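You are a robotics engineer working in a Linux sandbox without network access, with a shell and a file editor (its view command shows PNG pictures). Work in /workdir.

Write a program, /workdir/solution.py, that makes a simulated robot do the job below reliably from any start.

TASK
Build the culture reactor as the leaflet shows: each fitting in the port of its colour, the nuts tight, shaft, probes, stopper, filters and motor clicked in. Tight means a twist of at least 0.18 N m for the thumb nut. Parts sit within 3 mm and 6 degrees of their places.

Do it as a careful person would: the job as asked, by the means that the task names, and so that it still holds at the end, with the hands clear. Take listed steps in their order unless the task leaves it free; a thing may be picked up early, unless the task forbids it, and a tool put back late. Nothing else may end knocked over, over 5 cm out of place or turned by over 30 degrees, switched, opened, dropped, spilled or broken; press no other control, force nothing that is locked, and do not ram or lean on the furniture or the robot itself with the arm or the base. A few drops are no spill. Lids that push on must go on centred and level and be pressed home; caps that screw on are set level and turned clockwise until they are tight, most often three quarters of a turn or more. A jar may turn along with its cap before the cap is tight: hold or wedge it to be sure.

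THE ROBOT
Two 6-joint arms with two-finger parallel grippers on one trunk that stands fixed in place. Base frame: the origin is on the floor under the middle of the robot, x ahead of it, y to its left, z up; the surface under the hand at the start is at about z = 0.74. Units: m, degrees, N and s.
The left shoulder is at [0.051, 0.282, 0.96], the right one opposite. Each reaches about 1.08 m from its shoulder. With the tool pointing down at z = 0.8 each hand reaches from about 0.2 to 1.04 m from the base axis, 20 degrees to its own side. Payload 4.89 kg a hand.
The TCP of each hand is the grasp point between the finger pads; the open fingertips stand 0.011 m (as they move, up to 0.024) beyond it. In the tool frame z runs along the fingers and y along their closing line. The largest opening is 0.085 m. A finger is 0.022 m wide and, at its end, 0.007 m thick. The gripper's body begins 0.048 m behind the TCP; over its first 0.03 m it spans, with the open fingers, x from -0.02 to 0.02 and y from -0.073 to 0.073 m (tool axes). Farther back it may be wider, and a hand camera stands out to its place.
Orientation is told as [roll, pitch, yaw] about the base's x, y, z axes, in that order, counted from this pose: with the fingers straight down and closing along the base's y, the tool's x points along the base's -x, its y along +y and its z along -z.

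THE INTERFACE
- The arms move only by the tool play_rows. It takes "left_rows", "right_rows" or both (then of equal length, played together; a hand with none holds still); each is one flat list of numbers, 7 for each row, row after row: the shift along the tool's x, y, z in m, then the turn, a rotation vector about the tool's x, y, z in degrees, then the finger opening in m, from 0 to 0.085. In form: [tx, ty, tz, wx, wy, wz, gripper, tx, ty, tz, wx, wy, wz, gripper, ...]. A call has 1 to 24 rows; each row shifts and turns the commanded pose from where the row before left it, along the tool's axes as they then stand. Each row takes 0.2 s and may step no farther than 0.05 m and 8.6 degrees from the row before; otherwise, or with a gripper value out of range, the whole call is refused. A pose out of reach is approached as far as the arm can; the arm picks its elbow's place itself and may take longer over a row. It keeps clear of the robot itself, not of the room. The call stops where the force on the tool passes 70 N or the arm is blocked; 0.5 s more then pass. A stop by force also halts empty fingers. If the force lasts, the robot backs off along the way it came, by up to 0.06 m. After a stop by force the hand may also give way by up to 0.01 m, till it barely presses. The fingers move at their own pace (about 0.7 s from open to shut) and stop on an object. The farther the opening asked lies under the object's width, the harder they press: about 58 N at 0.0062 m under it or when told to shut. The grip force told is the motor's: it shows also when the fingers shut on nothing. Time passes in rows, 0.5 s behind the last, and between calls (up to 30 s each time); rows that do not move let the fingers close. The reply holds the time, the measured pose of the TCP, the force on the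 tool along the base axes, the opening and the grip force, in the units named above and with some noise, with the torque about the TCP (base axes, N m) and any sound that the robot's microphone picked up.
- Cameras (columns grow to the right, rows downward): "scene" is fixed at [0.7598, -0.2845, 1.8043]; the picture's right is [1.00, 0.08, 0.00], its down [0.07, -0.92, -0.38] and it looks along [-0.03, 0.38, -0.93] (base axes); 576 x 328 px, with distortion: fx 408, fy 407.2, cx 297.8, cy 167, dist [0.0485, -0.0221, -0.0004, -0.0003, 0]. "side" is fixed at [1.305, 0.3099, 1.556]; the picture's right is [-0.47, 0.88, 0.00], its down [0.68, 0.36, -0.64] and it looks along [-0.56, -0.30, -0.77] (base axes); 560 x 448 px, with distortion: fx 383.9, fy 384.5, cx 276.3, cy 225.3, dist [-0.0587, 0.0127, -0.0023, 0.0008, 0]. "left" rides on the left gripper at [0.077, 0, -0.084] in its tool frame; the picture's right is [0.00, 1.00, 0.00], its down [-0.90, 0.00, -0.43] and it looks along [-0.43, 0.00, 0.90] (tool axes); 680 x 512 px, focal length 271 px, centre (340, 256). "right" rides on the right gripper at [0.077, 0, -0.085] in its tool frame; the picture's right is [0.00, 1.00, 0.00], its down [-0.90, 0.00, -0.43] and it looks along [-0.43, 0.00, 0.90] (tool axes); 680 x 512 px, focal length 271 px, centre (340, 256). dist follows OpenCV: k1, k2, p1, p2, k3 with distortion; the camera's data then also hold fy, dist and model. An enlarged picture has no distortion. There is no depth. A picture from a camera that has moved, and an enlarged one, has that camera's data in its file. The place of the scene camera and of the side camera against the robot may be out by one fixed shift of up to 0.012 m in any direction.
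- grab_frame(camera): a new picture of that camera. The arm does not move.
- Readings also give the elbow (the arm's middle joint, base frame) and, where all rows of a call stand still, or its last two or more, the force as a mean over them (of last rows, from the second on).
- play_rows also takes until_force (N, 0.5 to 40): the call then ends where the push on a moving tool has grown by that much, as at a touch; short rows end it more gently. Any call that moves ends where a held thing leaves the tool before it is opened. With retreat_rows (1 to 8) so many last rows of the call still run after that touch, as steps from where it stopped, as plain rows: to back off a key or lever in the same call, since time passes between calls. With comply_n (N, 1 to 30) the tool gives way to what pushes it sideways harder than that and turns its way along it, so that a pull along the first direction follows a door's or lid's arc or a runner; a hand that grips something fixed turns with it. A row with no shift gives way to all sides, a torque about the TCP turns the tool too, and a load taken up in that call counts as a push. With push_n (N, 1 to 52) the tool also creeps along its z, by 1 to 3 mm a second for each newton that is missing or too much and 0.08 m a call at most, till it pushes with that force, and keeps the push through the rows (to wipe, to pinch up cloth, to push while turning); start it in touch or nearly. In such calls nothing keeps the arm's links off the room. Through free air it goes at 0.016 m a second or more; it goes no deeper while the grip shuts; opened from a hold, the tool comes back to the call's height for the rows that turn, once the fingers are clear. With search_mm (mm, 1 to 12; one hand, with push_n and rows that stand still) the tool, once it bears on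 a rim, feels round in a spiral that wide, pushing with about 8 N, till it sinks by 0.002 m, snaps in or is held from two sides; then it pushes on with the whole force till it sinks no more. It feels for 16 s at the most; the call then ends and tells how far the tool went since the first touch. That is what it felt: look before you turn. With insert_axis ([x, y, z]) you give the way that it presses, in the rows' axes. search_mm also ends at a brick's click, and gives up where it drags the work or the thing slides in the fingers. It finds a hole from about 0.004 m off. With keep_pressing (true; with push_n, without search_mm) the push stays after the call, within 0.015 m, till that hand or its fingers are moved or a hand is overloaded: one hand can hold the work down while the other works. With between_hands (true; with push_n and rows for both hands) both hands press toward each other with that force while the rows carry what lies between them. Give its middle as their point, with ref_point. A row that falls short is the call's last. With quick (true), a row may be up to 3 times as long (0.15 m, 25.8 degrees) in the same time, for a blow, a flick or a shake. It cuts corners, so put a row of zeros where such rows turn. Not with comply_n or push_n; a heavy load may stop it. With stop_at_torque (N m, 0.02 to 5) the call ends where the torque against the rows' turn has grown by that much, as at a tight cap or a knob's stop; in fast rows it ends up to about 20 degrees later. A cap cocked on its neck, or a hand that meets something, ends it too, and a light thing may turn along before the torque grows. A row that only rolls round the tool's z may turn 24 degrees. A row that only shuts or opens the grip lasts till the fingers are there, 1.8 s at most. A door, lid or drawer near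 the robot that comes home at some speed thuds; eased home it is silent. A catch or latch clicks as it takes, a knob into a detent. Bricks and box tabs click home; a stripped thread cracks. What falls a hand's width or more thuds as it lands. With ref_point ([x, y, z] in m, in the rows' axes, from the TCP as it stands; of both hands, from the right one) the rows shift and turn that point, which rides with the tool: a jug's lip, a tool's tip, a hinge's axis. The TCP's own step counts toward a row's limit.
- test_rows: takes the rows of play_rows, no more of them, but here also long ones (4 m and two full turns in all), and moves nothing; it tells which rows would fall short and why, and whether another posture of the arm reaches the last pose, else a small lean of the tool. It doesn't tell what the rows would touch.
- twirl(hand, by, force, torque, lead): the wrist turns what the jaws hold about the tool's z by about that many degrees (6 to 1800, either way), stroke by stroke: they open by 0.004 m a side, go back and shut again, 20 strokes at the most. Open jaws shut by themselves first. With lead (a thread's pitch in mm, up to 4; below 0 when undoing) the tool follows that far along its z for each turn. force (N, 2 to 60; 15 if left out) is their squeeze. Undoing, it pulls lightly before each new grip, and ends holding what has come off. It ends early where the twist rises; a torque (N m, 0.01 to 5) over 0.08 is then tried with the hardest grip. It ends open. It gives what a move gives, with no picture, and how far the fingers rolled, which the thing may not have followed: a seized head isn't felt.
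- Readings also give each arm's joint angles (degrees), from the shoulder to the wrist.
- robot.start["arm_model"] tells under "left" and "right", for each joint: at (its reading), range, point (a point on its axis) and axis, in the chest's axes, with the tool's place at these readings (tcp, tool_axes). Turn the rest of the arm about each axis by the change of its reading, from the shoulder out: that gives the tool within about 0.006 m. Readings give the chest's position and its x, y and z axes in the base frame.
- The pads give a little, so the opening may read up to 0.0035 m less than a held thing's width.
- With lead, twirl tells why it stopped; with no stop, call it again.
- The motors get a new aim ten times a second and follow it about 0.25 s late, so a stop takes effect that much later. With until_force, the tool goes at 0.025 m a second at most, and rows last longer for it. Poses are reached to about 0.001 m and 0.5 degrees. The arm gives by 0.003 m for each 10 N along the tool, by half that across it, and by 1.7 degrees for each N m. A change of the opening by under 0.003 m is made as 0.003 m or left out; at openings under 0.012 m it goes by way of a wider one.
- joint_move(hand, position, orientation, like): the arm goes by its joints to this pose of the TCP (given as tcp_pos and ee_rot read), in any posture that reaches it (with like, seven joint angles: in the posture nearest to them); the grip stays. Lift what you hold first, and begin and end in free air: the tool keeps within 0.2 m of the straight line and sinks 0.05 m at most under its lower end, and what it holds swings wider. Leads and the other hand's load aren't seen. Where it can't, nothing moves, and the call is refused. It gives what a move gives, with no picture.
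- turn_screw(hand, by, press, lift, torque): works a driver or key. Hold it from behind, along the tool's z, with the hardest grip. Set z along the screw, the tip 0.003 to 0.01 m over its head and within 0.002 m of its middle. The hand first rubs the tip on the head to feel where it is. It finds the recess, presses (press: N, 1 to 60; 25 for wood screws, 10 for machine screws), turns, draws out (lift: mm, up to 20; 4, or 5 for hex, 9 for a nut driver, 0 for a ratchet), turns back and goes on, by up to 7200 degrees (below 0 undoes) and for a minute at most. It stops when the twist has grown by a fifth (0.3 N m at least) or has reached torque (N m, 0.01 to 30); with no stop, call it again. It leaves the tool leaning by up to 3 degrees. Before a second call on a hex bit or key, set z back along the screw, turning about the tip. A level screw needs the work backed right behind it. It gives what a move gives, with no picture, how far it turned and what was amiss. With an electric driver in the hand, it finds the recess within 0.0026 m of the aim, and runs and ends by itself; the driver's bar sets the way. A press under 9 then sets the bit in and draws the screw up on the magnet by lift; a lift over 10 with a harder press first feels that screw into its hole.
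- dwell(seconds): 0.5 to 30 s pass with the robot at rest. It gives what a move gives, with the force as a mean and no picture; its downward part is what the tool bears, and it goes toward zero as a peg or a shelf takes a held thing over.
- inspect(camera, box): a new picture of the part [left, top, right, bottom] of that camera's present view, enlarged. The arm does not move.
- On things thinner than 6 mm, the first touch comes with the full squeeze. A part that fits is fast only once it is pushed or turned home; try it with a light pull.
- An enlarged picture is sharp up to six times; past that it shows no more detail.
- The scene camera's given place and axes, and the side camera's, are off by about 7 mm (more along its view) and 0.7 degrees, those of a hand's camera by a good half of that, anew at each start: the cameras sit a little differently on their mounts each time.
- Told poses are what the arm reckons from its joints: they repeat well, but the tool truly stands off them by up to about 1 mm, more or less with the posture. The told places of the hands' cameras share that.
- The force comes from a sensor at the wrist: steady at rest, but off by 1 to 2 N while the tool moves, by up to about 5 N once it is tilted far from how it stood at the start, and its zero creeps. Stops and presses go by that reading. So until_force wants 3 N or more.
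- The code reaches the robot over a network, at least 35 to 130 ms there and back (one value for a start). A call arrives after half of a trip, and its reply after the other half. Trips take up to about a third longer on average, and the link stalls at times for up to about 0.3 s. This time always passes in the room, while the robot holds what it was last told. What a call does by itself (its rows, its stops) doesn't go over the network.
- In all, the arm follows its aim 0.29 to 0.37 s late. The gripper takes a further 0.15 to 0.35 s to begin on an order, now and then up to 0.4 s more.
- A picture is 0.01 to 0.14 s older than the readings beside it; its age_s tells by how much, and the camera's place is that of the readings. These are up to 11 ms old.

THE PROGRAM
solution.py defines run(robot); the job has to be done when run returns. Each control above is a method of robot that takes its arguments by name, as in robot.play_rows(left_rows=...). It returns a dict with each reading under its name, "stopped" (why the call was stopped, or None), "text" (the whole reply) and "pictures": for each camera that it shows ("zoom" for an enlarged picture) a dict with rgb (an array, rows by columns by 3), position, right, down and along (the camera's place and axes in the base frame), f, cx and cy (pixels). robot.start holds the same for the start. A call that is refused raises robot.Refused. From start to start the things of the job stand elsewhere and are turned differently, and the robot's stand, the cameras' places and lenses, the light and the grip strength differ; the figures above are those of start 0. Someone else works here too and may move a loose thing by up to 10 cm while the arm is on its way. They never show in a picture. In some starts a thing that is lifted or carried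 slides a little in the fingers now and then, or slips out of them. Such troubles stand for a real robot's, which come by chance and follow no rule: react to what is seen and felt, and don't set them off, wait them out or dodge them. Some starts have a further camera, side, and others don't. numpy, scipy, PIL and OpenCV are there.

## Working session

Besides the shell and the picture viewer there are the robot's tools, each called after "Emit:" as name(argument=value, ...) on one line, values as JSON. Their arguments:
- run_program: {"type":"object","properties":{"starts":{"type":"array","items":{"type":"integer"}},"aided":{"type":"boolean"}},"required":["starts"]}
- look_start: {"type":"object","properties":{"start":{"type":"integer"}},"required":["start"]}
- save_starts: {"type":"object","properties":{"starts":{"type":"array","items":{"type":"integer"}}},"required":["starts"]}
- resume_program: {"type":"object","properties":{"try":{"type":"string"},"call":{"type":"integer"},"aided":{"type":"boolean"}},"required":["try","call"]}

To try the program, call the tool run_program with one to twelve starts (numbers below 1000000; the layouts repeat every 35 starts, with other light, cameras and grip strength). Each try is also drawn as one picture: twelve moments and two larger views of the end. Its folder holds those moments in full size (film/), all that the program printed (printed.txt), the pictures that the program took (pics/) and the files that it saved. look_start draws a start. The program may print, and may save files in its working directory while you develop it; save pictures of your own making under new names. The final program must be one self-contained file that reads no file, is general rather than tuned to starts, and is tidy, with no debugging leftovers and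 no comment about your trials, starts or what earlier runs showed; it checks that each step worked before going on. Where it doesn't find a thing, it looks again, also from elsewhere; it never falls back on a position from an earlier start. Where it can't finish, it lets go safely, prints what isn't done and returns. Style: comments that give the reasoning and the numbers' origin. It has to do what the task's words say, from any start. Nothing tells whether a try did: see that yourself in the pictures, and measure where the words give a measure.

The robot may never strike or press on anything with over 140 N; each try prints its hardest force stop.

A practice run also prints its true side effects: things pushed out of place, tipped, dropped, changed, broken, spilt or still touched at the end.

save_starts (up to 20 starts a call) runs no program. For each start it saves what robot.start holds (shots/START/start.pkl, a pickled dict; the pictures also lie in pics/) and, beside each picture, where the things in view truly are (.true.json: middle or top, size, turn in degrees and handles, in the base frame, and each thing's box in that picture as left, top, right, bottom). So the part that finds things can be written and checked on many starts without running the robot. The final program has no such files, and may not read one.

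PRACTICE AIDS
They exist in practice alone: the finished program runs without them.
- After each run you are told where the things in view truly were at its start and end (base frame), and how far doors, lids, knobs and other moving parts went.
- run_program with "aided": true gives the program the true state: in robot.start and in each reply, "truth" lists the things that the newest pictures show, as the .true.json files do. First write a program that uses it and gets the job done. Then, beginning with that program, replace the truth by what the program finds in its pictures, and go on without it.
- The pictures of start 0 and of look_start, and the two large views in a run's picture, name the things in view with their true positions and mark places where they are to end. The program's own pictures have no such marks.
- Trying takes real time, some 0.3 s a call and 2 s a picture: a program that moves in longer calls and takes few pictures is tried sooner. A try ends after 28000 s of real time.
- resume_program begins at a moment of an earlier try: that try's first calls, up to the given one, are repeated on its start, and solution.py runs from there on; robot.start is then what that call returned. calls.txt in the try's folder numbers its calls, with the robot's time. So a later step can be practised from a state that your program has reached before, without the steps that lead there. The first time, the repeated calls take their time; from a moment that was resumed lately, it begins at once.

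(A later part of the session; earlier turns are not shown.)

```bash
cd /workdir/dev; cat p1_kin.py p2_world.py
```

```text
import functools
import itertools
import math

import cv2
import numpy as np
from scipy.spatial import ConvexHull, KDTree
from scipy.spatial.transform import Rotation

MM = 0.001
UP = np.array([0.0, 0.0, 1.0])
TABLE = 0.74  # height of the bench, from the task's description


# ---------------------------------------------------------------- poses
# A pose is a 4 x 4 matrix; a stack of them is a path.

def pose(position=(0, 0, 0), rotation=np.eye(3)):
    T = np.eye(4)
    T[:3, :3], T[:3, 3] = rotation, position
    return T


def turn(axis, degrees):
    return Rotation.from_rotvec(np.radians(degrees) * unit(axis)).as_matrix()


def unit(v):
    v = np.asarray(v, float)
    return v / np.maximum(np.linalg.norm(v, axis=-1, keepdims=True), 1e-12)


def heading(degrees):
    return np.array([math.cos(math.radians(degrees)), math.sin(math.radians(degrees)), 0.0])


def bearing(v):
    return math.degrees(math.atan2(v[1], v[0]))


def angle(a, b):
    return math.degrees(math.acos(np.clip(unit(a) @ unit(b), -1, 1)))


def wrap(degrees):
    return (degrees + 180) % 360 - 180


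def inverse(T):
    return pose(-T[:3, :3].T @ T[:3, 3], T[:3, :3].T)


def apply(T, points):
    return np.asarray(points) @ T[:3, :3].T + T[:3, 3]


def shifted(T, by):
    return pose(T[:3, 3] + by, T[:3, :3])


def raised(path, by):
    return path + np.outer([0, 0, by, 0], [0, 0, 0, 1])


def spins(T, angles):
    """The pose turned about its own z by each of the angles."""
    return np.array([T @ pose(rotation=turn(UP, a)) for a in angles])


def standing(x, y, z=TABLE, yaw=0.0):
    return pose((x, y, z), turn(UP, yaw))


def flat_distance(a, b):
    return math.hypot(a[0] - b[0], a[1] - b[1])


def motion(A, B):
    """The shift and the turn (a rotation vector in degrees) from A to B, in A's axes."""
    T = inverse(A) @ B
    return np.r_[T[:3, 3], Rotation.from_matrix(T[:3, :3]).as_rotvec(degrees=True)]


def line(A, B, step=0.01, degrees=4.0):
    """The poses from A (left out) straight to B."""
    w = Rotation.from_matrix(A[:3, :3].T @ B[:3, :3]).as_rotvec()
    d = B[:3, 3] - A[:3, 3]
    n = max(1, math.ceil(np.linalg.norm(d) / step - 1e-6), math.ceil(np.degrees(np.linalg.norm(w)) / degrees - 1e-6))
    k = np.arange(1, n + 1)[:, None] / n
    path = np.tile(np.eye(4), (n, 1, 1))
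    path[:, :3, :3] = A[:3, :3] @ Rotation.from_rotvec(k * w).as_matrix()
    path[:, :3, 3] = A[:3, 3] + k * d
    return path


FINGERS_DOWN = np.diag([-1.0, 1.0, -1.0])  # the tool's axes at roll = pitch = yaw = 0


def hand_axes(yaw, lean=0.0, roll=0.0):
    """Tool axes with the camera looking toward `yaw`. A positive lean swings the fingers the same way, which
    brings the camera underneath; a roll makes one finger lower than the other."""
    return turn(UP, yaw) @ turn((1, 0, 0), roll) @ turn((0, 1, 0), -lean) @ FINGERS_DOWN


def tip_length(opening):
    """How far the fingertips stand beyond the TCP. The fingers swing on 57.5 mm links, which gives the
    11 mm (open) to 24 mm of the robot's description."""
    return math.sqrt(0.0575 ** 2 - (opening / 2 - 0.0057) ** 2) - 0.033


# ---------------------------------------------------------------- arm geometry

class Linkage:
    """Closed-form kinematics of one arm with the elbow up; lengths as in robot.start["arm_model"]."""
    UPPER, FORE, SIDE, WRIST, TOOL = 0.425, 0.392, 0.134, 0.1, 0.242
    # Turn, shoulder, elbow, wrist pitch, wrist tilt and roll. The elbow stays 14 degrees from straight and the
    # wrist 30 from lined up, where the arm follows badly; the roll ends 3 degrees short of the allowed 170.
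    LOW = np.radians([-165, -90, 14, -60, -60, -167])
    HIGH = np.radians([165, 108, 155, 268, 60, 167])

    def __init__(self, foot):
        self.foot = np.asarray(foot, float)
        self.side = -self.SIDE * np.sign(foot[1])  # the wrist sits toward the robot's middle

    def joints(self, path):
        """Joint angles for the poses, and whether each pose is within reach."""
        path = path.reshape(-1, 4, 4)
        W = path[:, :3, 3] - self.TOOL * path[:, :3, 2] - self.foot
        out = np.sqrt(np.maximum(W[:, 0] ** 2 + W[:, 1] ** 2 - self.SIDE ** 2, 1e-6))
        q = np.empty((len(path), 6))
        q[:, 0] = np.arctan2(W[:, 1], W[:, 0]) - np.arctan2(self.side, out)
        M = Rotation.from_euler('z', -q[:, :1]).as_matrix() @ path[:, :3, :3] @ FINGERS_DOWN
        pitch = np.arctan2(M[:, 0, 2], M[:, 2, 2])
        x, z = out - self.WRIST * np.cos(pitch), W[:, 2] + self.WRIST * np.sin(pitch)
        bend = (x * x + z * z - self.UPPER ** 2 - self.FORE ** 2) / (2 * self.UPPER * self.FORE)
        q[:, 2] = np.arccos(np.clip(bend, -1, 1))
        q[:, 1] = np.arctan2(x, z) - np.arctan2(self.FORE * np.sin(q[:, 2]), self.UPPER + self.FORE * np.cos(q[:, 2]))
        q[:, 3] = q[:, 1] + q[:, 2] - pitch
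        q[:, 4] = -np.arcsin(np.clip(M[:, 1, 2], -1, 1))
        q[:, 5] = np.arctan2(M[:, 1, 0], M[:, 1, 1])
        return q, ((q >= self.LOW) & (q <= self.HIGH)).all(1) & (out > 0.2)

    def reaches(self, path):
        q, ok = self.joints(path)
        return bool(ok.all()) and (len(q) < 2 or np.abs(np.diff(q[:, 5])).max() < math.pi)

    def chain(self, q):
        """Elbow, forearm's end, two wrist points and tool pose for rows of joint angles."""
        def in_plane(a):
            return np.stack([np.sin(a), 0 * a, np.cos(a)], 1)
        pitch = q[:, 1] + q[:, 2] - q[:, 3]
        elbow = self.UPPER * in_plane(q[:, 1])
        fore = elbow + self.FORE * in_plane(q[:, 1] + q[:, 2])
        first = fore + [0, self.side, 0]
        second = first + self.WRIST * in_plane(pitch + math.pi / 2)
        swing = Rotation.from_euler('z', q[:, :1])
        points = [swing.apply(p) + self.foot for p in (elbow, fore, first, second)]
        path = np.tile(np.eye(4), (len(q), 1, 1))
        wrist = Rotation.from_euler('YXZ', np.stack([pitch, q[:, 4], q[:, 5]], 1))
        path[:, :3, :3] = (swing * wrist).as_matrix() @ FINGERS_DOWN
        path[:, :3, 3] = points[3] + self.TOOL * path[:, :3, 2]
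        return points, path

    def sweep(self, A, B):
        """The poses from A (left out) to B with all joints moving evenly, so that none passes its limit."""
        (a, b), _ = self.joints(np.stack([A, B]))
        n = max(1, math.ceil(np.abs((b - a) * [3, 3, 3, 1.5, 1.5, 1]).max() / math.radians(4)))
        path = self.chain(a + (b - a) * np.arange(1, n + 1)[:, None] / n)[1]
        path[-1] = B
        return path


LOG = []  # dev
def log(*a):  # dev
    for f in LOG: f(*a)  # dev
def mm(v): return np.round(np.asarray(v) * 1e3, 1).tolist()  # dev
def dm(A, B): m = motion(A, B); return mm(A[:3, :3] @ m[:3]), np.round(A[:3, :3] @ m[3:], 1).tolist()  # dev
from p1_kin import *


# ---------------------------------------------------------------- shapes
# One description of each thing serves to find it in pictures and to keep the hand off it. All sizes are in mm
# and were measured on the kit with the hand camera; the origin is the middle of the underside, z points up.

def within(points, box, border):
    inside = (points > box[0] - border) & (points < box[1] + border)
    return functools.reduce(np.logical_and, np.moveaxis(inside, -1, 0))


def bounds(points):
    return np.array([(column.min(), column.max()) for column in points.T]).T


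class Shape:
    def __init__(self, margin=0):
        self.margin = margin * MM  # extra room that the hand leaves it
        self.drums = []    # x, y, bottom, top, radius, inner radius (above 0 for the glass, which hides nothing)
        self.blocks = []   # pose, half sizes
        self.rims = []     # circles that show as edges: x, y, z, radius
        self.flanks = []   # turned faces, which show by their outline: x, y, z0, r0, z1, r1
        self.creases = []  # straight edges: both ends
        self.spots = []    # point, colour

    def turned(self, profile, at=(0, 0)):
        """Adds a turned body from its (height, radius) corners, bottom to top. Blunt corners hardly show."""
        sides = np.diff(profile, axis=0)
        for k, (z, r) in enumerate(profile):
            if k in (0, len(sides)) or angle(sides[k - 1], sides[k]) > 55:
                self.rim(z, r, at)
        for (z0, r0), (z1, r1) in zip(profile, profile[1:]):
            if z1 > z0:
                self.flanks.append(np.array([*at, z0, r0, z1, r1]) * MM)
                self.drum(z0, z1, min(r0, r1), at)
        return self

    def rim(self, z, r, at=(0, 0)):
        self.rims.append(np.array([*at, z, r]) * MM)
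        return self

    def drum(self, bottom, top, r, at=(0, 0), inner=0):
        self.drums.append(np.array([*at, bottom, top, r, inner]) * MM)
        return self

    def block(self, low, high, T=np.eye(4), edges=True):
        low, high = np.array(low) * MM, np.array(high) * MM
        self.blocks.append((T @ pose((low + high) / 2), np.abs(high - low) / 2))
        if edges:
            for axis, a, b in itertools.product(range(3), (0, 1), (0, 1)):
                ends = [np.where(np.roll([e, a, b], axis), high, low) for e in (0, 1)]
                self.creases.append(apply(T, ends))
        return self

    def spot(self, colour, z, r=0, at=(0, 0), count=1):
        for a in np.arange(count) * 360 / count:
            self.spots.append(((np.array([*at, z]) + r * heading(a)) * MM, colour))
        return self

    def add(self, other, T):
        """Adds another shape that stands upright in the pose T."""
        def moved(x, y, z):
            return apply(T, (x, y, z))
        self.drums += [np.r_[moved(*d[:3]), d[3] + T[2, 3], d[4:]] for d in other.drums]
        self.rims += [np.r_[moved(*rim[:3]), rim[3]] for rim in other.rims]
        self.flanks += [np.r_[moved(*f[:3]), f[3], f[4] + T[2, 3], f[5]] for f in other.flanks]
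        self.blocks += [(T @ B, half) for B, half in other.blocks]
        self.creases += [apply(T, ends) for ends in other.creases]
        self.spots += [(apply(T, point), colour) for point, colour in other.spots]

    def pieces(self):
        """Points all over the surface of each drum and block, closer together on the thinner ones."""
        def spread(a, b, gap):
            return np.linspace(a, b, max(2, math.ceil((b - a) / gap) + 1))
        points = []
        for x, y, bottom, top, r, inner in self.drums:
            gap = np.clip(r / 2, 4 * MM, 14 * MM)
            rings = [(z, r) for z in spread(bottom, top, gap)] + [(z, inner or r / 2) for z in (bottom, top)]
            points.append(np.array([(x + s * math.cos(a), y + s * math.sin(a), z)
                                    for z, s in rings for a in spread(0, 2 * math.pi, gap / s)[1:]]))
        for T, half in self.blocks:
            gap = np.clip(half.min(), 4 * MM, 14 * MM)
            grid = np.stack(np.meshgrid(*[spread(-h, h, gap) for h in half]), -1).reshape(-1, 3)
            points.append(apply(T, grid[(np.abs(grid) > half - 1e-6).any(1)]))
        return points

    def skin(self):
        return np.concatenate(self.pieces)

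    def box(self):
        return bounds(self.skin)

    def ball(self):
        """Middle and radius of a ball round the shape."""
        return self.box.mean(0), np.linalg.norm(self.skin - self.box.mean(0), axis=1).max()

    def distance(self, points, cap):
        """Distance from the surface, up to `cap`; below 0 inside."""
        distance, near = np.full(len(points), cap), within(points, self.box, cap)
        if not near.any():
            return distance
        points = points[near]
        excess = [np.abs(apply(inverse(T), points)) - half for T, half in self.blocks]
        for x, y, bottom, top, r, inner in self.drums:
            out = np.hypot(points[:, 0] - x, points[:, 1] - y)
            across = np.maximum(out - r, inner - out) if inner else out - r
            excess.append(np.stack([across, np.maximum(bottom - points[:, 2], points[:, 2] - top)], 1))
        each = [np.linalg.norm(np.maximum(e, 0), axis=1) + np.minimum(e.max(1), 0) for e in excess]
        distance[near] = np.minimum(np.min(each, 0), cap)
        return distance

    def hides(self, points, eye, slack):
        """Which points lie behind the shape, shrunk by `slack`, as seen from the eye."""
        def slab(start, ray, low, high):
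            ray = np.where(np.abs(ray) < 1e-9, 1e-9, ray)
            a, b = (low - start) / ray, (high - start) / ray
            return np.minimum(a, b), np.maximum(a, b)
        ray, hidden = eye - points, np.zeros(len(points), bool)
        for T, half in self.blocks:
            enter, leave = slab(apply(inverse(T), points), ray @ T[:3, :3], slack - half, half - slack)
            enter, leave = enter.max(1), leave.min(1)
            hidden |= (np.maximum(enter, 0) < leave) & (leave < 1)  # a block round the eye is the camera's housing
        drums = np.array([d for d in self.drums if not d[5]])
        if len(drums):
            x, y, bottom, top, r, _ = drums.T
            dx, dy, flat = points[:, :1] - x, points[:, 1:2] - y, (ray[:, :2] ** 2).sum(1, keepdims=True) + 1e-12
            nearest = -(dx * ray[:, :1] + dy * ray[:, 1:2]) / flat
            half = np.sqrt(np.maximum(nearest ** 2 - (dx * dx + dy * dy - (r - slack) ** 2) / flat, 0))
            enter, leave = slab(points[:, 2:], ray[:, 2:], bottom + slack, top - slack)
            enter, leave = np.maximum(enter, nearest - half), np.minimum(leave, nearest + half)
            hidden |= (np.maximum(enter, 0) < np.minimum(leave, 1)).any(1)
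        return hidden

    def outline(self, eye, gap):
        """Points, `gap` apart, on all lines that may show as edges from the eye, and the lines' directions."""
        def middles(length):
            n = max(1, round(length / gap))
            return (np.arange(n)[:, None] + 0.5) / n
        points, ways, lines = [], [], list(self.creases)
        for x, y, z, r in self.rims:
            a = 2 * math.pi * middles(max(2 * math.pi * r, 8 * gap))
            points.append(np.hstack([x + r * np.cos(a), y + r * np.sin(a), z + 0 * a]))
            ways.append(np.hstack([-np.sin(a), np.cos(a), 0 * a]))
        for x, y, z0, r0, z1, r1 in self.flanks:
            toward = eye - (x, y, z0)
            grazing = (r0 + (r1 - r0) / (z1 - z0) * toward[2]) / max(math.hypot(*toward[:2]), 1e-6)
            if abs(grazing) < 0.95:
                for sign in (1, -1):
                    out = heading(bearing(toward) + sign * math.degrees(math.acos(grazing)))
                    lines.append([(x, y, z0) + r0 * out, (x, y, z1) + r1 * out])
        for k, (a, b) in enumerate(lines):  # flanks show against the background, so they get twice the points
            points.append(a + (b - a) * middles(np.linalg.norm(b - a) * (1 if k < len(self.creases) else 2)))
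            ways.append(np.tile(unit(b - a), (len(points[-1]), 1)))
        return np.concatenate(points), np.concatenate(ways)


STUD_CIRCLE, STUD_ANGLES = 74, (90, 215, 325)  # uneven, so that the head plate fits one way only
PORT_CIRCLE = 36
PORTS = {'red': 0, 'blue': 60, 'yellow': 120, 'green': 180, 'orange': 240, 'black': 300}
BEARING_FLOOR, BEARING_TOP, VESSEL_TOP, STUD_TOP = 27, 45, 110, 132
VESSEL_OUTSIDE, VESSEL_INSIDE = 56, 48.8
PLATE_TOP, COLLAR_TOP, BOSS_TOP = 6, 13, 24


def round_about(radius, degrees):
    return radius * heading(degrees)[:2]


def base_shape():
    shape = Shape().block((-85, -90, 0), (85, 90, 20)).drum(20, 32, 62, inner=VESSEL_INSIDE)
    shape.drum(20, VESSEL_TOP, VESSEL_OUTSIDE, inner=VESSEL_INSIDE)
    shape.rim(VESSEL_TOP, VESSEL_OUTSIDE).rim(VESSEL_TOP, VESSEL_INSIDE).spot('gasket', VESSEL_TOP, 52.4, count=16)
    shape.drum(20, BEARING_TOP, 11).rim(BEARING_TOP, 11)
    for a in STUD_ANGLES:
        stud = [(20, 6), (VESSEL_TOP, 6), (VESSEL_TOP, 3), (STUD_TOP - 1, 3), (STUD_TOP, 2)]
        shape.turned(stud, round_about(STUD_CIRCLE, a))
    return shape


def plate_shape():
    shape = Shape().drum(0, PLATE_TOP, 62).turned([(PLATE_TOP, 16), (BOSS_TOP - 1.5, 16), (BOSS_TOP, 14.5)])
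    shape.rim(BOSS_TOP - 1.5, 16).rim(BOSS_TOP, 5.3)
    for a in STUD_ANGLES:
        shape.rim(PLATE_TOP, 3.45, round_about(STUD_CIRCLE, a))
        for out, r in ((35, 39), (58, 24), (STUD_CIRCLE, 14)):
            shape.drum(0, PLATE_TOP, r, round_about(out, a))
    for colour, a in PORTS.items():
        at = round_about(PORT_CIRCLE, a)
        shape.turned([(PLATE_TOP, 10), (COLLAR_TOP, 10)], at).rim(COLLAR_TOP, 7.5, at)
        shape.spot(colour, COLLAR_TOP, 8.5, at, 4)
    return shape


def impeller_shape(blades, pitch):
    shape = Shape().turned([(0, 9), (19, 9)]).rim(19, 5.5).drum(0, 10, 20, inner=9)
    for a in np.arange(blades) * 360 / blades:
        shape.block((8, -0.8, -4.9), (20, 0.8, 4.9), pose((0, 0, 5.2 * MM), turn(UP, a) @ turn((1, 0, 0), pitch)))
    return shape


def probe_shape(stem, colour):
    head = [(0, 6), (0, 9), (32, 9), (34, 7), (34, 4.5), (40, 4.5)]
    shape = Shape().turned([(0, 4), (2, 6), *[(stem + z, r) for z, r in head]])
    return shape.rim(stem + 1.8, 9).rim(stem + 6, 9).rim(stem + 32, 9).spot(colour, stem + 34, 7, count=4)


def leaflet_shape():
    """An A3 sheet on a stand, leaning back by 30 degrees; the origin is the middle of its lower edge."""
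    shape = Shape(margin=15).block((-210, 0, 0), (210, 1, 300), pose(rotation=turn((1, 0, 0), -30)))
    return shape.block((-210, 150, 0), (210, 191, 250), edges=False)


@functools.lru_cache(maxsize=None)
def hand_shape(opening):
    """The gripper in the tool's frame, for an opening in whole mm; measured with the other hand's camera."""
    inner, tip = opening / 2, tip_length(opening * MM) / MM
    wide, shape = max(66, inner + 31), Shape().drum(-200, -100, 41)
    box = functools.partial(shape.block, edges=False)
    box((-20, -wide, -88), (20, wide, -62))        # knuckles
    box((-30, -41, -105), (30, 41, -56))           # housing
    box((-20, -25, -62), (20, 25, -48))            # palm
    box((-57, -17, -125), (-35, 17, -84))          # socket for the lead
    box((58, -16, -121), (100, 16, -79))           # camera
    box((35, -7, -131), (65, 7, -103))             # its stalk
    for side in (1, -1):
        box((-11, side * inner, tip - 37.5), (11, side * (inner + 7.5), tip))
        box((-18, side * (inner + 1), -62), (18, side * (inner + 16), tip - 39))
        back = np.array([(0, inner + 13, tip - 6), (0, inner + 30, tip - 48), (0, wide, -62)]) * (1, side, 1)
        for a, b, half in zip(back, back[1:], (12, 15)):  # the finger's slanting back and the link behind it
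            along = unit(a - b)
            axes = np.stack([(1, 0, 0), np.cross(along, (1, 0, 0)), along], 1)
            box((-half, 0, 0), (half, -12 * side, np.linalg.norm(a - b)), pose(b * MM, axes))
    return shape


class Kind:
    """A kind of part. It is `width` wide where the pads hold it, and the fingertips reach down to one of the
    heights `lows`, the first if there is room. The hand may lean by up to `lean` when it puts the part in.
    `period` is the turn about its axis after which it looks the same (0: any turn); `tilt` is that of its axis
    as the kit is laid out."""

    def __init__(self, shape, width, lows, lean=0, period=0, tilt=0, count=1):
        self.shape, self.lean, self.period, self.tilt, self.count = shape, lean, period, tilt, count
        self.width, self.lows, self.keyed = width * MM, np.array(lows) * MM, period == 360
        self.length = shape.skin[:, 2].max()
        self.stands = shape.rims[0][3] > 7 * MM  # whether its foot is wide enough to stand it on
        self.touched = (self.lows[0] + 8 * MM) * UP  # about the middle of where the pads bear

    def rests(self):
        """The poses in which it stays on a level top, with its middle over the origin: on each side of its
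        profile's hull that it would have to be tipped off by 10 degrees or more."""
        drums = np.array(self.shape.drums)
        weights = (drums[:, 3] - drums[:, 2]) * drums[:, 4] ** 2
        centre = np.array([0, np.average(drums[:, 2:4].mean(1), weights=weights)])
        corners = np.array([(side * r, z) for _, _, *ends, r, _ in drums for z in ends for side in (1, -1)])
        hull, poses = ConvexHull(corners), []
        for ends, (across, along, offset) in zip(hull.simplices, hull.equations):
            height = -(centre[1] * along + offset)
            spread = (corners[ends] - centre) @ (along, -across)
            if across > -1e-6 and min(spread.max(), -spread.min()) > height * math.tan(math.radians(10)):
                R = turn((0, 1, 0), math.degrees(math.atan2(across, -along)))
                poses.append(pose((-R[0, 2] * self.length / 2, 0, -offset), R))
        return poses


def ring_shape(radius, height, hole):
    return Shape().turned([(0, radius), (height, radius)]).rim(height, hole)


def nut_shape():
    return Shape().turned([(0, 7.5), (7, 7.5), (7, 13), (18, 13)]).rim(0, 3.4).rim(18, 3.4)


def shaft_shape():
    return Shape().turned([(0, 3.6), (1.5, 5), (119.5, 5), (121, 3.6)]).rim(119.5, 5)


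def filter_shape():
    profile = [(0, 1.7), (2, 3), (9.6, 3), (10, 4), (12, 12.5), (21, 12.5), (23.6, 4), (24, 3), (31, 2.5)]
    return Shape().turned(profile).rim(15.5, 12.5).rim(17.5, 12.5)


def stopper_shape():
    return Shape().turned([(0, 4), (2, 6), (14, 6), (14, 9), (32.4, 9), (34, 7.4)]).rim(15.8, 9).rim(20, 9)


def condenser_shape():
    shape = Shape().turned([(0, 4), (2, 6), (40, 6), (40, 9), (56, 9), (56, 11), (73, 11), (73, 7.5), (86, 7.5)])
    return shape.rim(86, 4.5).spot('orange', 86, 6, count=4)


def air_pipe_shape():
    shape = Shape().turned([(0, 4), (2, 6), (75, 6), (75, 9), (91, 9), (91, 7.5), (121, 7.5)])
    return shape.rim(108, 7.5).rim(121, 4.5).spot('green', 121, 6, count=4)


def motor_shape():
    shape = Shape().turned([(0, 19.3), (78, 19.3), (80, 17.3), (80, 8), (83, 8)])
    return shape.rim(32, 19.3).rim(52.5, 19.3).rim(65, 19.3).rim(80, 17.3)


KINDS = {
    'stirrer shaft': Kind(shaft_shape(), 10, (94, 102), lean=60),
    'steel impeller': Kind(impeller_shape(6, 0), 18, (11.5,), period=60),
    'spacer sleeve': Kind(ring_shape(8.5, 20, 7), 17, (4,)),
    'plastic impeller': Kind(impeller_shape(3, 40), 18, (11.5,), period=120),
    'head plate': Kind(plate_shape(), 32, (13.8,), lean=45, period=360),
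    'thumb nut': Kind(nut_shape(), 26, (5,), count=3),
    'drive coupling': Kind(ring_shape(10, 18, 6.8), 20, (4.5,)),
    'blanking stopper': Kind(stopper_shape(), 18, (13, 16, 19), lean=60, tilt=90),
    'temperature probe': Kind(probe_shape(60, 'yellow'), 18, (74, 80), lean=60),
    'oxygen probe': Kind(probe_shape(70, 'blue'), 18, (84, 90), lean=60),
    'acidity probe': Kind(probe_shape(70, 'red'), 18, (84, 90), lean=60),
    'vent condenser': Kind(condenser_shape(), 22, (55, 61), lean=60),
    'air pipe': Kind(air_pipe_shape(), 15, (96, 104), lean=60),
    'filter': Kind(filter_shape(), 25, (6, 9, 12.5), lean=60, tilt=90, count=2),
    'motor': Kind(motor_shape(), 38.6, (36, 56), tilt=90),
}

# The rack's two rows of holes, 47 mm apart; the parts in them stand 4 mm above the bench.
RACK = {'stirrer shaft': (46, 23.5), 'air pipe': (0, 23.5), 'oxygen probe': (-46, 23.5),
        'temperature probe': (46, -23.5), 'acidity probe': (0, -23.5), 'vent condenser': (-46, -23.5)}
RACK_FLOOR, RACK_TOP = 4, 38
HOLDER_TOP, HOLDER_HOLES = 18, ((-42, 6.5), (0, 3.5), (42, 3.5))


def holder_shape():
    shape = Shape().block((-62, -20, 0), (62, 20, HOLDER_TOP))
    for x, r in HOLDER_HOLES:
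        shape.rim(HOLDER_TOP, r, (x, 0))
    return shape


# ---------------------------------------------------------------- what stands where

class Thing:
    def __init__(self, name, shape, T=np.eye(4), carrier=None, lost=False):
        self.name, self.shape, self.T, self.kind = name, shape, T, KINDS.get(name)
        self.carrier = carrier  # the thing that it sits in and moves with
        self.lost = lost  # whether it has to be looked for

    @property
    def middle(self):
        return apply(self.T, self.shape.ball[0])

    @property
    def tilt(self):
        return angle(self.T[:3, 2], UP)

    def moved(self, T):
        return Thing(self.name, self.shape, T)


def rack_place(name):
    return pose(np.array([*RACK[name], RACK_FLOOR]) * MM)


class World:
    """All things begin as lost, on the floor under the robot where they are in nothing's way."""

    def __init__(self):
        beam = Shape(margin=20).block((-100, -550, 800), (160, 550, 1000), edges=False)  # carries the two arms
        rack = Thing('rack', Shape().block((-68, -44, 0), (68, 44, RACK_TOP)), lost=True)
        furniture = {'base': base_shape(), 'leaflet': leaflet_shape(), 'holder': holder_shape()}
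        self.things = [Thing('robot', beam), rack, *[Thing(name, shape, lost=True) for name, shape in furniture.items()]]
        for name, kind in KINDS.items():
            self.things += [Thing(name, kind.shape, rack_place(name), rack) if name in RACK else
                            Thing(name, kind.shape, lost=True) for _ in range(kind.count)]
        self.bench = None  # corners of the bench's top

    def named(self, name):
        return [t for t in self.things if t.name == name]

    def one(self, name):
        return self.named(name)[0]

    def laden(self, thing):
        """The thing and all that it carries."""
        return [thing, *[t for other in self.things if other.carrier is thing for t in self.laden(other)]]

    def whole(self, thing):
        """A copy of the thing in one piece with all that it carries, and the things that are not part of it."""
        shape, parts = Shape(), self.laden(thing)
        for part in parts:
            shape.add(part.shape, inverse(thing.T) @ part.T)
        return Thing(thing.name, shape, thing.T), self.apart_from(*parts)

    def move(self, thing, T):
        change = T @ inverse(thing.T)
        for part in self.laden(thing):
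            part.T = change @ part.T

    def apart_from(self, *things):
        return [t for t in self.things if t not in things]

    def near(self, points, reach, ignore):
        things = self.apart_from(*ignore)
        reaches = np.array([[t.shape.ball[1] + t.shape.margin + reach] for t in things])
        return list(itertools.compress(things, within(np.array([t.middle for t in things]), bounds(points), reaches)))

    def clearance(self, points, ignore, cap):
        """Distance of each point from the nearest thing, up to `cap`. The bench's height is known better than
        the things' places, so it is counted as 2 mm farther off."""
        flat = points.reshape(-1, 3)
        room = np.minimum(flat[:, 2] - TABLE + 2 * MM, cap)
        for thing in self.near(flat, cap, ignore):
            margin = thing.shape.margin
            room = np.minimum(room, thing.shape.distance(apply(inverse(thing.T), flat), cap + margin) - margin)
        return room.reshape(points.shape[:-1])

    def room(self, shape, path, ignore, cap=0.02):
        """The least clearance of the shape in each of the poses."""
        skins = shape.skin @ path[:, :3, :3].transpose(0, 2, 1) + path[:, None, :3, 3]
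        room = self.clearance(skins, ignore, cap).min(1)
        slim = [apply(t.T, t.shape.skin) for t in self.near(skins.reshape(-1, 3), cap, ignore) if not t.shape.margin]
        if slim:  # a stud could pass between the shape's points, so the things' points are tried as well
            slim = np.concatenate(slim)
            for k, (T, skin) in enumerate(zip(path, skins)):
                points = slim[within(slim, bounds(skin), cap)]
                if len(points) and room[k] > 0:
                    room[k] = min(room[k], shape.distance(apply(inverse(T), points), cap).min())
        return room
```

```bash
cd /workdir/dev; cat p3_vision.py p4_arm.py
```

```text
from p2_world import *


# ---------------------------------------------------------------- pictures

# Colours as (log R/G, log B/G), read from pictures of the kit; light and cameras shift them by up to about 0.2.
COLOURS = {'red': (1.2, -0.1), 'blue': (-0.75, 0.7), 'yellow': (0.17, -1.25), 'green': (-0.95, -0.75),
           'orange': (0.63, -0.7), 'gasket': (0.8, -0.42), 'black': (0.0, 0.0)}


def sample(image, uv):
    """Values between pixels; 0 outside the picture."""
    flat = uv.reshape(-1, 2).astype(np.float32)
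    rows = np.resize(flat, (len(flat) // 1024 + 1, 1024, 2))  # OpenCV takes no very long single row
    values = cv2.remap(image, rows, None, cv2.INTER_LINEAR).reshape(-1, *image.shape[2:])
    return values[:len(flat)].reshape(*uv.shape[:-1], *image.shape[2:])


def slopes(image):
    return cv2.Scharr(image, -1, 1, 0, scale=1 / 32), cv2.Scharr(image, -1, 0, 1, scale=1 / 32)


def edge_grain(image, noise):
    """Edge strength (0 to 1) times the cosine and the sine of twice the edge normal's direction, and the strength
    itself. In the first two, edges that run any way at random average to 0."""
    gx, gy = slopes(image)
    xx, yy, xy = (cv2.transform(product, np.ones((1, 3))) for product in (gx * gx, gy * gy, gx * gy))
    return cv2.merge([value / (xx + yy + np.float32(noise)) for value in (xx - yy, 2 * xy, xx + yy)])


class View:
    """One picture of a hand camera, with the hand as it stood."""

    def __init__(self, picture, arm):
        u, _, vt = np.linalg.svd(np.stack([picture['right'], picture['down'], picture['along']], 1))
        self.told, self.arm = pose(picture['position'], u @ vt), arm
        self.f, self.centre = picture['f'], np.array([picture['cx'], picture['cy']])
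        self.rgb, self.size = picture['rgb'], np.array(picture['rgb'].shape[1::-1])
        self.hand = Thing('hand', hand_shape(round(arm.opening / MM)), arm.at)
        self.grains = {}

    @property
    def T(self):
        return self.told @ self.arm.camera_fix

    def project(self, points):
        seen = apply(inverse(self.T), points)
        return seen[..., :2] / np.maximum(seen[..., 2:], 0.01) * self.f + self.centre

    def inside(self, uv, border=0):
        return ((uv > border) & (uv < self.size - 1 - border)).all(-1)

    def pixel(self, point):
        """The size of a pixel at that point."""
        return max(apply(inverse(self.T), point)[2], 0.05) / self.f

    def image(self):
        """The root of the brightness, whose noise is much the same in light and shade."""
        return cv2.GaussianBlur(np.sqrt(self.rgb.astype(np.float32) + 4), (0, 0), 0.8)

    def blurred(self, sigma):
        return cv2.GaussianBlur(self.image, (0, 0), sigma)

    def chroma(self):
        logs = np.log(cv2.GaussianBlur(self.rgb, (0, 0), 1).astype(np.float32) + 8)
        return logs[..., [0, 2]] - logs[..., [1]]

    def grain(self, level):
        """The edges at 1 / 2^level of the picture's size, and the slope that counts as half an edge."""
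        if level not in self.grains:
            image = self.image
            for _ in range(level):
                image = cv2.pyrDown(image)
            gx, gy = slopes(image)
            noise = max(8 * np.median((gx * gx + gy * gy)[::4, ::4].sum(2)), 0.02)
            self.grains[level] = cv2.GaussianBlur(edge_grain(image, noise), (0, 0), 0.7), math.sqrt(noise)
        return self.grains[level]

    def unhidden(self, points, things):
        eye, free = self.T[:3, 3], np.ones(len(points), bool)
        middle = points.mean(0)
        spread, way = np.linalg.norm(points - middle, axis=1).max(), unit(middle - eye)
        for thing in [self.hand, *things]:
            if np.linalg.norm(np.cross(thing.middle - eye, way)) < thing.shape.ball[1] + spread:
                back = inverse(thing.T)
                slack = -1.5 * MM if thing is self.hand else 0.25 * MM
                free &= ~thing.shape.hides(apply(back, points), apply(back, eye), slack)
        return free

    def outline(self, thing, others, gap):
        """The thing's visible edge points, where they show, and the edges' normals there."""
        points, ways = thing.shape.outline(apply(inverse(thing.T), self.T[:3, 3]), gap)
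        points, ways = apply(thing.T, points), ways @ thing.T[:3, :3].T
        uv = self.project(points)
        along = (self.project(points + 0.1 * MM * ways) - uv) * self.pixel(thing.middle) / (0.1 * MM)
        keep = self.inside(uv, 3) & (np.linalg.norm(along, axis=1) > 0.25)
        if keep.any():
            keep[keep] = self.unhidden(points[keep], [thing, *others])
        return points[keep], uv[keep], unit(along[keep][:, ::-1] * [1, -1])


def agreement(thing, views, others, shifts=np.zeros((1, 3)), tolerance=0.4 * MM):
    """For each shift of the thing: the share of its visible outline that runs along edges in the pictures,
    within about the tolerance. Also gives that outline's length."""
    total, count = np.zeros(len(shifts)), 0
    gap = max(min(thing.shape.ball[1] / 9, 4 * tolerance), 1.5 * MM)
    for view in views:
        points, _, normals = view.outline(thing, others, gap)
        if len(points):
            level = int(np.clip(round(math.log2(tolerance / view.pixel(thing.middle))), 0, 4))
            grain = sample(view.grain(level)[0], view.project(points + shifts[:, None]) / 2 ** level)
            nx, ny = normals.T
            total += grain[..., 0] @ (nx * nx - ny * ny) + grain[..., 1] @ (2 * nx * ny)
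            count += len(points)
    return total / max(count, 12), count * gap / max(len(views), 1)


def shift_grid(reach, step, first=(1, 0, 0), second=(0, 1, 0)):
    k = np.arange(-math.ceil(reach / step), math.ceil(reach / step) + 1) * step
    a, b = np.meshgrid(k, k)
    near = np.hypot(a, b) < reach + step / 2
    return a[near][:, None] * first + b[near][:, None] * second


def best_poses(thing, poses, views, others, shifts, tolerance):
    """Each pose with the shift that suits it best; the best of them come first."""
    trials = []
    for T in poses:
        scores = agreement(thing.moved(T), views, others, shifts, tolerance)[0]
        trials.append((scores.max(), shifted(T, shifts[scores.argmax()])))
    return [T for _, T in sorted(trials, key=lambda trial: -trial[0])]


def edge_offsets(view, uv, normals, reach):
    """How many pixels along each normal the nearest good edge lies, and its weight."""
    steps = np.arange(-math.ceil(reach) - 2, math.ceil(reach) + 2.1, 0.5)
    profile = sample(view.image, uv[:, None] + steps[:, None] * normals[:, None])
    slope = np.linalg.norm(profile[:, 2:] - profile[:, :-2], axis=2)
    steps, noise = steps[1:-1], view.grain(0)[1]
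    peak = (slope[:, 1:-1] >= slope[:, :-2]) & (slope[:, 1:-1] >= slope[:, 2:])
    strength = slope[:, 1:-1] ** 2 / (slope[:, 1:-1] ** 2 + (2 * noise) ** 2) * peak
    k, i = (strength * np.exp(-0.5 * (steps[1:-1] / reach) ** 2)).argmax(1), np.arange(len(uv))
    a, b, c = slope[i, k], slope[i, k + 1], slope[i, k + 2]
    offset = steps[k + 1] + 0.25 * (a - c) / np.minimum(a - 2 * b + c, -1e-6)
    return offset, strength[i, k] * view.inside(uv, reach + 2)


def refine(freedoms, views, others, reaches, arms=()):
    """Moves things, and the cameras of the given arms on their mounts, till outlines lie on edges.
    `freedoms` gives for each thing a 6 x n matrix: the shifts and turns (about its middle) that it may make,
    each as large as it is likely to be. `reaches` are the distances over which edges are sought, in turn."""
    # The cameras are out by "a good half" of 7 mm and 0.7 degrees, says the robot's description.
    mount = np.diag([4 * MM] * 3 + [math.radians(0.4)] * 3)
    blocks = {**freedoms, **{arm: mount for arm in arms}}
    ends = np.cumsum([0] + [m.shape[1] for m in blocks.values()])
    place = {key: slice(a, b) for key, a, b in zip(blocks, ends, ends[1:])}
    gone = np.zeros(ends[-1])
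    for reach in reaches:
        rows, offsets, weights = [], [], []
        for view, thing in itertools.product(views, freedoms):
            rest = [t for t in [*others, *freedoms] if t is not thing]
            pixel = view.pixel(thing.middle)
            points, uv, normals = view.outline(thing, rest, max(min(thing.shape.ball[1] / 25, 7 * pixel), 0.7 * MM))
            if len(points) < 6:
                continue
            offset, weight = edge_offsets(view, uv, normals, max(reach / pixel, 1.5))
            seen = apply(inverse(view.T), points)
            pull = np.c_[normals, -(normals * seen[:, :2]).sum(1) / seen[:, 2]] * view.f * pixel / seen[:, 2:]
            row = np.zeros((len(points), ends[-1]))
            if view.arm in arms:
                row[:, place[view.arm]] = -np.c_[pull, np.cross(seen, pull)] @ mount
            pull = pull @ view.T[:3, :3].T
            row[:, place[thing]] = np.c_[pull, np.cross(points - thing.middle, pull)] @ freedoms[thing]
            # Neighbouring points err alike, so all of one outline count as some 25 of 0.12 mm or 0.4 pixels.
            error = max(0.12 * MM, 0.4 * pixel)
            rows.append(row / error)
            offsets.append(offset * pixel / error)
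            weights.append(np.c_[weight * min(1, 25 / len(points)), 0 * weight + max(reach / error / 3, 1)])
        if not rows:
            return
        J, e, (weight, scale) = np.concatenate(rows), np.concatenate(offsets), np.concatenate(weights).T
        step = np.zeros(ends[-1])
        for _ in range(6):
            w = weight / (1 + ((e - J @ step) / scale) ** 2)
            step = np.linalg.solve(J.T @ (w[:, None] * J) + np.eye(len(step)), J.T @ (w * e) - gone)
        gone += step
        for key, matrix in blocks.items():
            change = matrix @ step[place[key]]
            change = pose(change[:3], Rotation.from_rotvec(change[3:]).as_matrix())
            if key in freedoms:
                key.T = pose(key.middle) @ change @ pose(-key.middle) @ key.T
            else:
                key.camera_fix = key.camera_fix @ change


def freedom(across, up=0.0, yaw=0.0, tilt=0.0):
    """The freedom of a thing that rests on something level."""
    return np.diag([across, across, up, *np.radians([tilt, tilt, yaw])])
from p3_vision import *


# ---------------------------------------------------------------- one arm

class Trouble(Exception):
    """A step went wrong; it can be tried again after a new look."""


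OPEN = 0.085
CAMERA = pose((0.077, 0, -0.084), np.array([[0, -0.903, -0.43], [1, 0, 0], [0, -0.43, 0.903]]))  # in the tool
PICTURE, FOCAL = np.array([680, 512]), 271
CRUISE = 1.12  # TCP height that passes over everything; the leaflet, the tallest thing, ends at 1.0
TIGHT, ROOMY = 3 * MM, 15 * MM  # room to keep when going straight up or down, and when travelling


def viewpoint(point, yaw, lean, off, distance):
    """The hand's pose from which the camera sees the point at that distance, `off` degrees from the tool's z
    toward the fingers."""
    axes = hand_axes(yaw, lean)
    ray = axes @ turn((0, 1, 0), -off) @ UP
    return pose(point - distance * ray - axes @ CAMERA[:3, 3], axes)


class Arm:
    def __init__(self, robot, side, world):
        self.robot, self.side, self.world = robot, side, world
        self.sign = 1 if side == 'left' else -1
        self.linkage = Linkage((0.06, 0.42 * self.sign, 0.96))  # the first joint, from robot.start["arm_model"]
        self.home = pose((0.32, 0.55 * self.sign, 1.15), hand_axes(0))  # out of the other arm's way
        self.camera_fix, self.calibrated = np.eye(4), False  # how the camera sits off its told place
        self.held, self.hold = None, None  # the part in the fingers and its pose in the tool's frame
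        self.heard, self.sag = '', np.zeros(6)
        self.read(robot.start)
        self.aim, self.grip = self.at, min(self.opening, OPEN)  # what the arm was last told

    def read(self, reply):
        axes = Rotation.from_euler('xyz', reply[self.side + '_ee_rot'], degrees=True).as_matrix() @ FINGERS_DOWN
        self.at = pose(reply[self.side + '_tcp_pos'], axes)
        self.force, self.torque = (np.array(reply[f'{self.side}_wrist_{what}']) for what in ('force', 'torque'))
        self.opening = reply[self.side + '_opening']
        self.heard += ' '.join(text for text in reply.get('text', '').split('\n') if 'heard' in text)
        if self.held:
            self.held.T = self.at @ self.hold
        return reply

    # ---- moving

    def play(self, path=(), grip=None, still=0, step=0.04, degrees=8.2, **options):
        """Runs through the poses in rows of at most that step and turn. Gives the reason of an early stop."""
        self.grip = self.grip if grip is None else float(np.clip(grip, 0, OPEN))
        fine = [T for A, B in zip([self.aim, *path], path) for T in line(A, B, step / 4, degrees / 4)]
        rows, stopped = [], None
        for T, following in itertools.zip_longest(fine, fine[1:]):
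            farther = np.full(6, np.inf) if following is None else motion(self.aim, following)
            if np.linalg.norm(farther[:3]) > step or np.linalg.norm(farther[3:]) > degrees:
                rows.append([*motion(self.aim, T), self.grip])
                self.aim = T
        rows += [[0] * 6 + [self.grip]] * still
        for k in range(0, len(rows), 24):
            flat = [round(float(value), 7) for row in rows[k:k + 24] for value in row]
            stopped = self.read(self.robot.play_rows(**{self.side + '_rows': flat}, **options))['stopped']
            if stopped:
                break
        if stopped: log('    stop', mm(self.at[:3, 3]), 'aim', dm(self.at, self.aim)[0], self.force, self.torque, stopped[:90])  # dev
        if stopped or 'push_n' in options:
            self.aim = self.at
        if self.held and self.opening < self.held.kind.width - 4 * MM:
            name, self.held.lost, self.held = self.held.name, True, None
            raise Trouble(f'the {name} slipped out of the fingers')
        return stopped

    def move(self, path=(), **options):
        stopped = self.play(path, **options)
        if stopped:
            raise Trouble(stopped)

    def steer(self, T, **options):
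        """Goes straight to a pose near by, allowing for how far the arm stands off its aim. Part of that is
        the joints' play, which comes out differently each time, so it is averaged over the last moves."""
        self.sag = (self.sag + motion(self.at, self.aim)) / 2
        log('    off', *dm(self.aim, self.at))  # dev
        return self.play([T @ pose(self.sag[:3], turn(self.sag[3:], np.linalg.norm(self.sag[3:])))], still=1, **options)

    def room(self, path, opening, ignore=()):
        """For each pose, how far the hand, its load and the wrist stay from everything else."""
        ignore = [*ignore, self.held]
        elbow, fore, first, second = self.linkage.chain(self.linkage.joints(path)[0])[0]
        # Forearm and wrist are tubes 80 mm across, whose caps stand out a little beyond the joints.
        tubes = [(fore, elbow, (0.1, 0.2, 0.3, 0.45, 0.6)), (fore, first, (-0.15, 0.25, 0.65)),
                 (first, second, (-0.15, 0.3, 0.7, 1.15)), (second, path[:, :3, 3], (-0.08,))]
        balls = np.stack([a + k * (b - a) for a, b, shares in tubes for k in shares], 1)
        room = self.world.clearance(balls, ignore, 0.07).min(1) - 0.05
        return np.minimum(room, self.world.room(hand_shape(round(opening / MM)), path, ignore))

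    def laden_room(self, path, opening):
        if not self.held:
            return self.room(path, opening)
        return np.minimum(self.room(path, self.opening), self.world.room(self.held.shape, path @ self.hold, [self.held]))

    def climb(self, T, z):
        """The poses from T up to that height, drawing back toward the shoulder only as far as the reach demands."""
        back = unit((self.linkage.foot - T[:3, 3]) * (1, 1, 0))
        path = np.tile(T, (max(math.ceil((z - T[2, 3]) / 0.01), 0) + 1, 1, 1))
        path[:, 2, 3] += 0.01 * np.arange(len(path))
        for k in range(1, len(path)):
            reached = self.linkage.joints(path[k:])[1]
            if reached.all():
                break
            if not reached[0]:
                steps = np.tile(path[k], (14, 1, 1))
                steps[:, :3, 3] += np.outer(np.arange(1, 15) * 2 * MM, back)
                reached = self.linkage.joints(steps)[1]
                if not reached.any():
                    return path[:k]
                path[k:, :2, 3] = steps[reached.argmax(), :2, 3]
        return path

    def open_above(self, T, opening, ignore=(), least=TIGHT):
        """Whether the hand can come down to the pose from above."""
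        path = self.climb(T, CRUISE)
        return all(self.room(part, opening, ignore).min() > least for part in (path[1:6], path[6:14], path[14::2]) if len(part))

    def go(self, T, grip=None):
        """Goes up, across and down to the pose, as low as leaves room. Empty fingers change their opening
        on the way across."""
        grip = self.grip if grip is None or self.held else grip
        top = max(self.aim[2, 3], T[2, 3])
        for z in (0, *np.arange(top, max(top, CRUISE) + 0.15, 0.04)):
            up, down = self.climb(self.aim, z), self.climb(T, z)
            across = self.linkage.sweep(up[-1], down[-1])
            openings = np.linspace(grip, self.grip, 1 + math.ceil(abs(grip - self.grip) / 0.025))
            if any(self.laden_room(across[::-2], opening).min() < ROOMY for opening in openings):
                continue
            rooms = self.laden_room(up[::2], self.grip), self.laden_room(down[::2], grip)
            if all(room.min() > min(TIGHT / 2, room[0] - 1 * MM) for room in rooms):
                self.move(up[1:], step=0.03)
                self.move(across, grip=grip)
                self.move(down[-2::-1], step=0.03)
                self.sag = np.zeros(6)
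                return
        raise Trouble('there is no clear way for the hand')

    def rise(self, by):
        """Rises out of a touch, and forgets what the touch may have left between the arm's aim and its place."""
        self.move(self.climb(self.aim, self.aim[2, 3] + by)[1:], step=0.02, still=1)
        log('    risen', *dm(self.aim, self.at))  # dev
        self.aim = self.at

    def park(self):
        if np.abs(self.aim - self.home).max() > 0.01:
            self.go(self.home)

    # ---- looking

    def picture(self, box):
        reply = self.robot.inspect(camera=self.side, box=[int(round(edge)) for edge in box])
        return View(reply['pictures']['zoom'], self)

    def look(self, point, radius):
        """An enlarged picture that holds a ball of that radius round the point. It is taken once the arm is at
        rest, since a picture is older than the readings that tell the camera's place."""
        self.move(still=1)
        seen = apply(inverse(self.at @ CAMERA @ self.camera_fix), point)
        slant = np.linalg.norm(seen) / seen[2]  # things look stretched toward the picture's border
        half = PICTURE / 2 * np.clip(radius * FOCAL * slant / seen[2] / (PICTURE[1] / 2), 1 / 6, 1)
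        middle = np.clip(seen[:2] / seen[2] * FOCAL + PICTURE / 2, half, PICTURE - half)
        return self.picture([*(middle - half), *(middle + half)])

    def sees(self, path, point, ignore):
        """From which of the poses the camera has a free line to the point."""
        eyes = (path @ CAMERA)[:, :3, 3]
        sight = point + unit(eyes - point)[:, None] * np.arange(0.012, 0.15, 0.006)[:, None]
        return self.world.clearance(sight, [*ignore, self.held], 0.01).min(1) > 3 * MM

    def peer(self, thing, point, radius, distance, yaw=None, slant=10):
        """Goes to where the camera sees the point from about that distance, yaw and slant, and takes a picture."""
        yaw = bearing(-self.aim[:3, 0]) if yaw is None else yaw
        choices = np.array(list(itertools.product(range(0, 360, 15), (-20, 0, 20, 35), (0, 10, 25), (1, 1.4, 2))))
        poses = np.array([viewpoint(point, y, lean, off, distance * far) for y, lean, off, far in choices])
        y, lean, off, far = choices.T
        cost = np.abs(wrap(y - yaw)) / 6 + np.abs(lean) + np.abs(lean + off - slant) + 50 * far
        cost += 100 * ~self.sees(poses, point, [thing])
        order = [k for k in np.argsort(cost) if self.linkage.joints(poses[k])[1][0]]
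        for k in order[:200]:
            if self.laden_room(poses[k:k + 1], OPEN)[0] > ROOMY and self.open_above(poses[k], OPEN):
                self.go(poses[k], grip=OPEN)  # open fingers hide the least
                return self.look(point, radius)
        raise Trouble(f'the camera cannot be brought to the {thing.name}')
```

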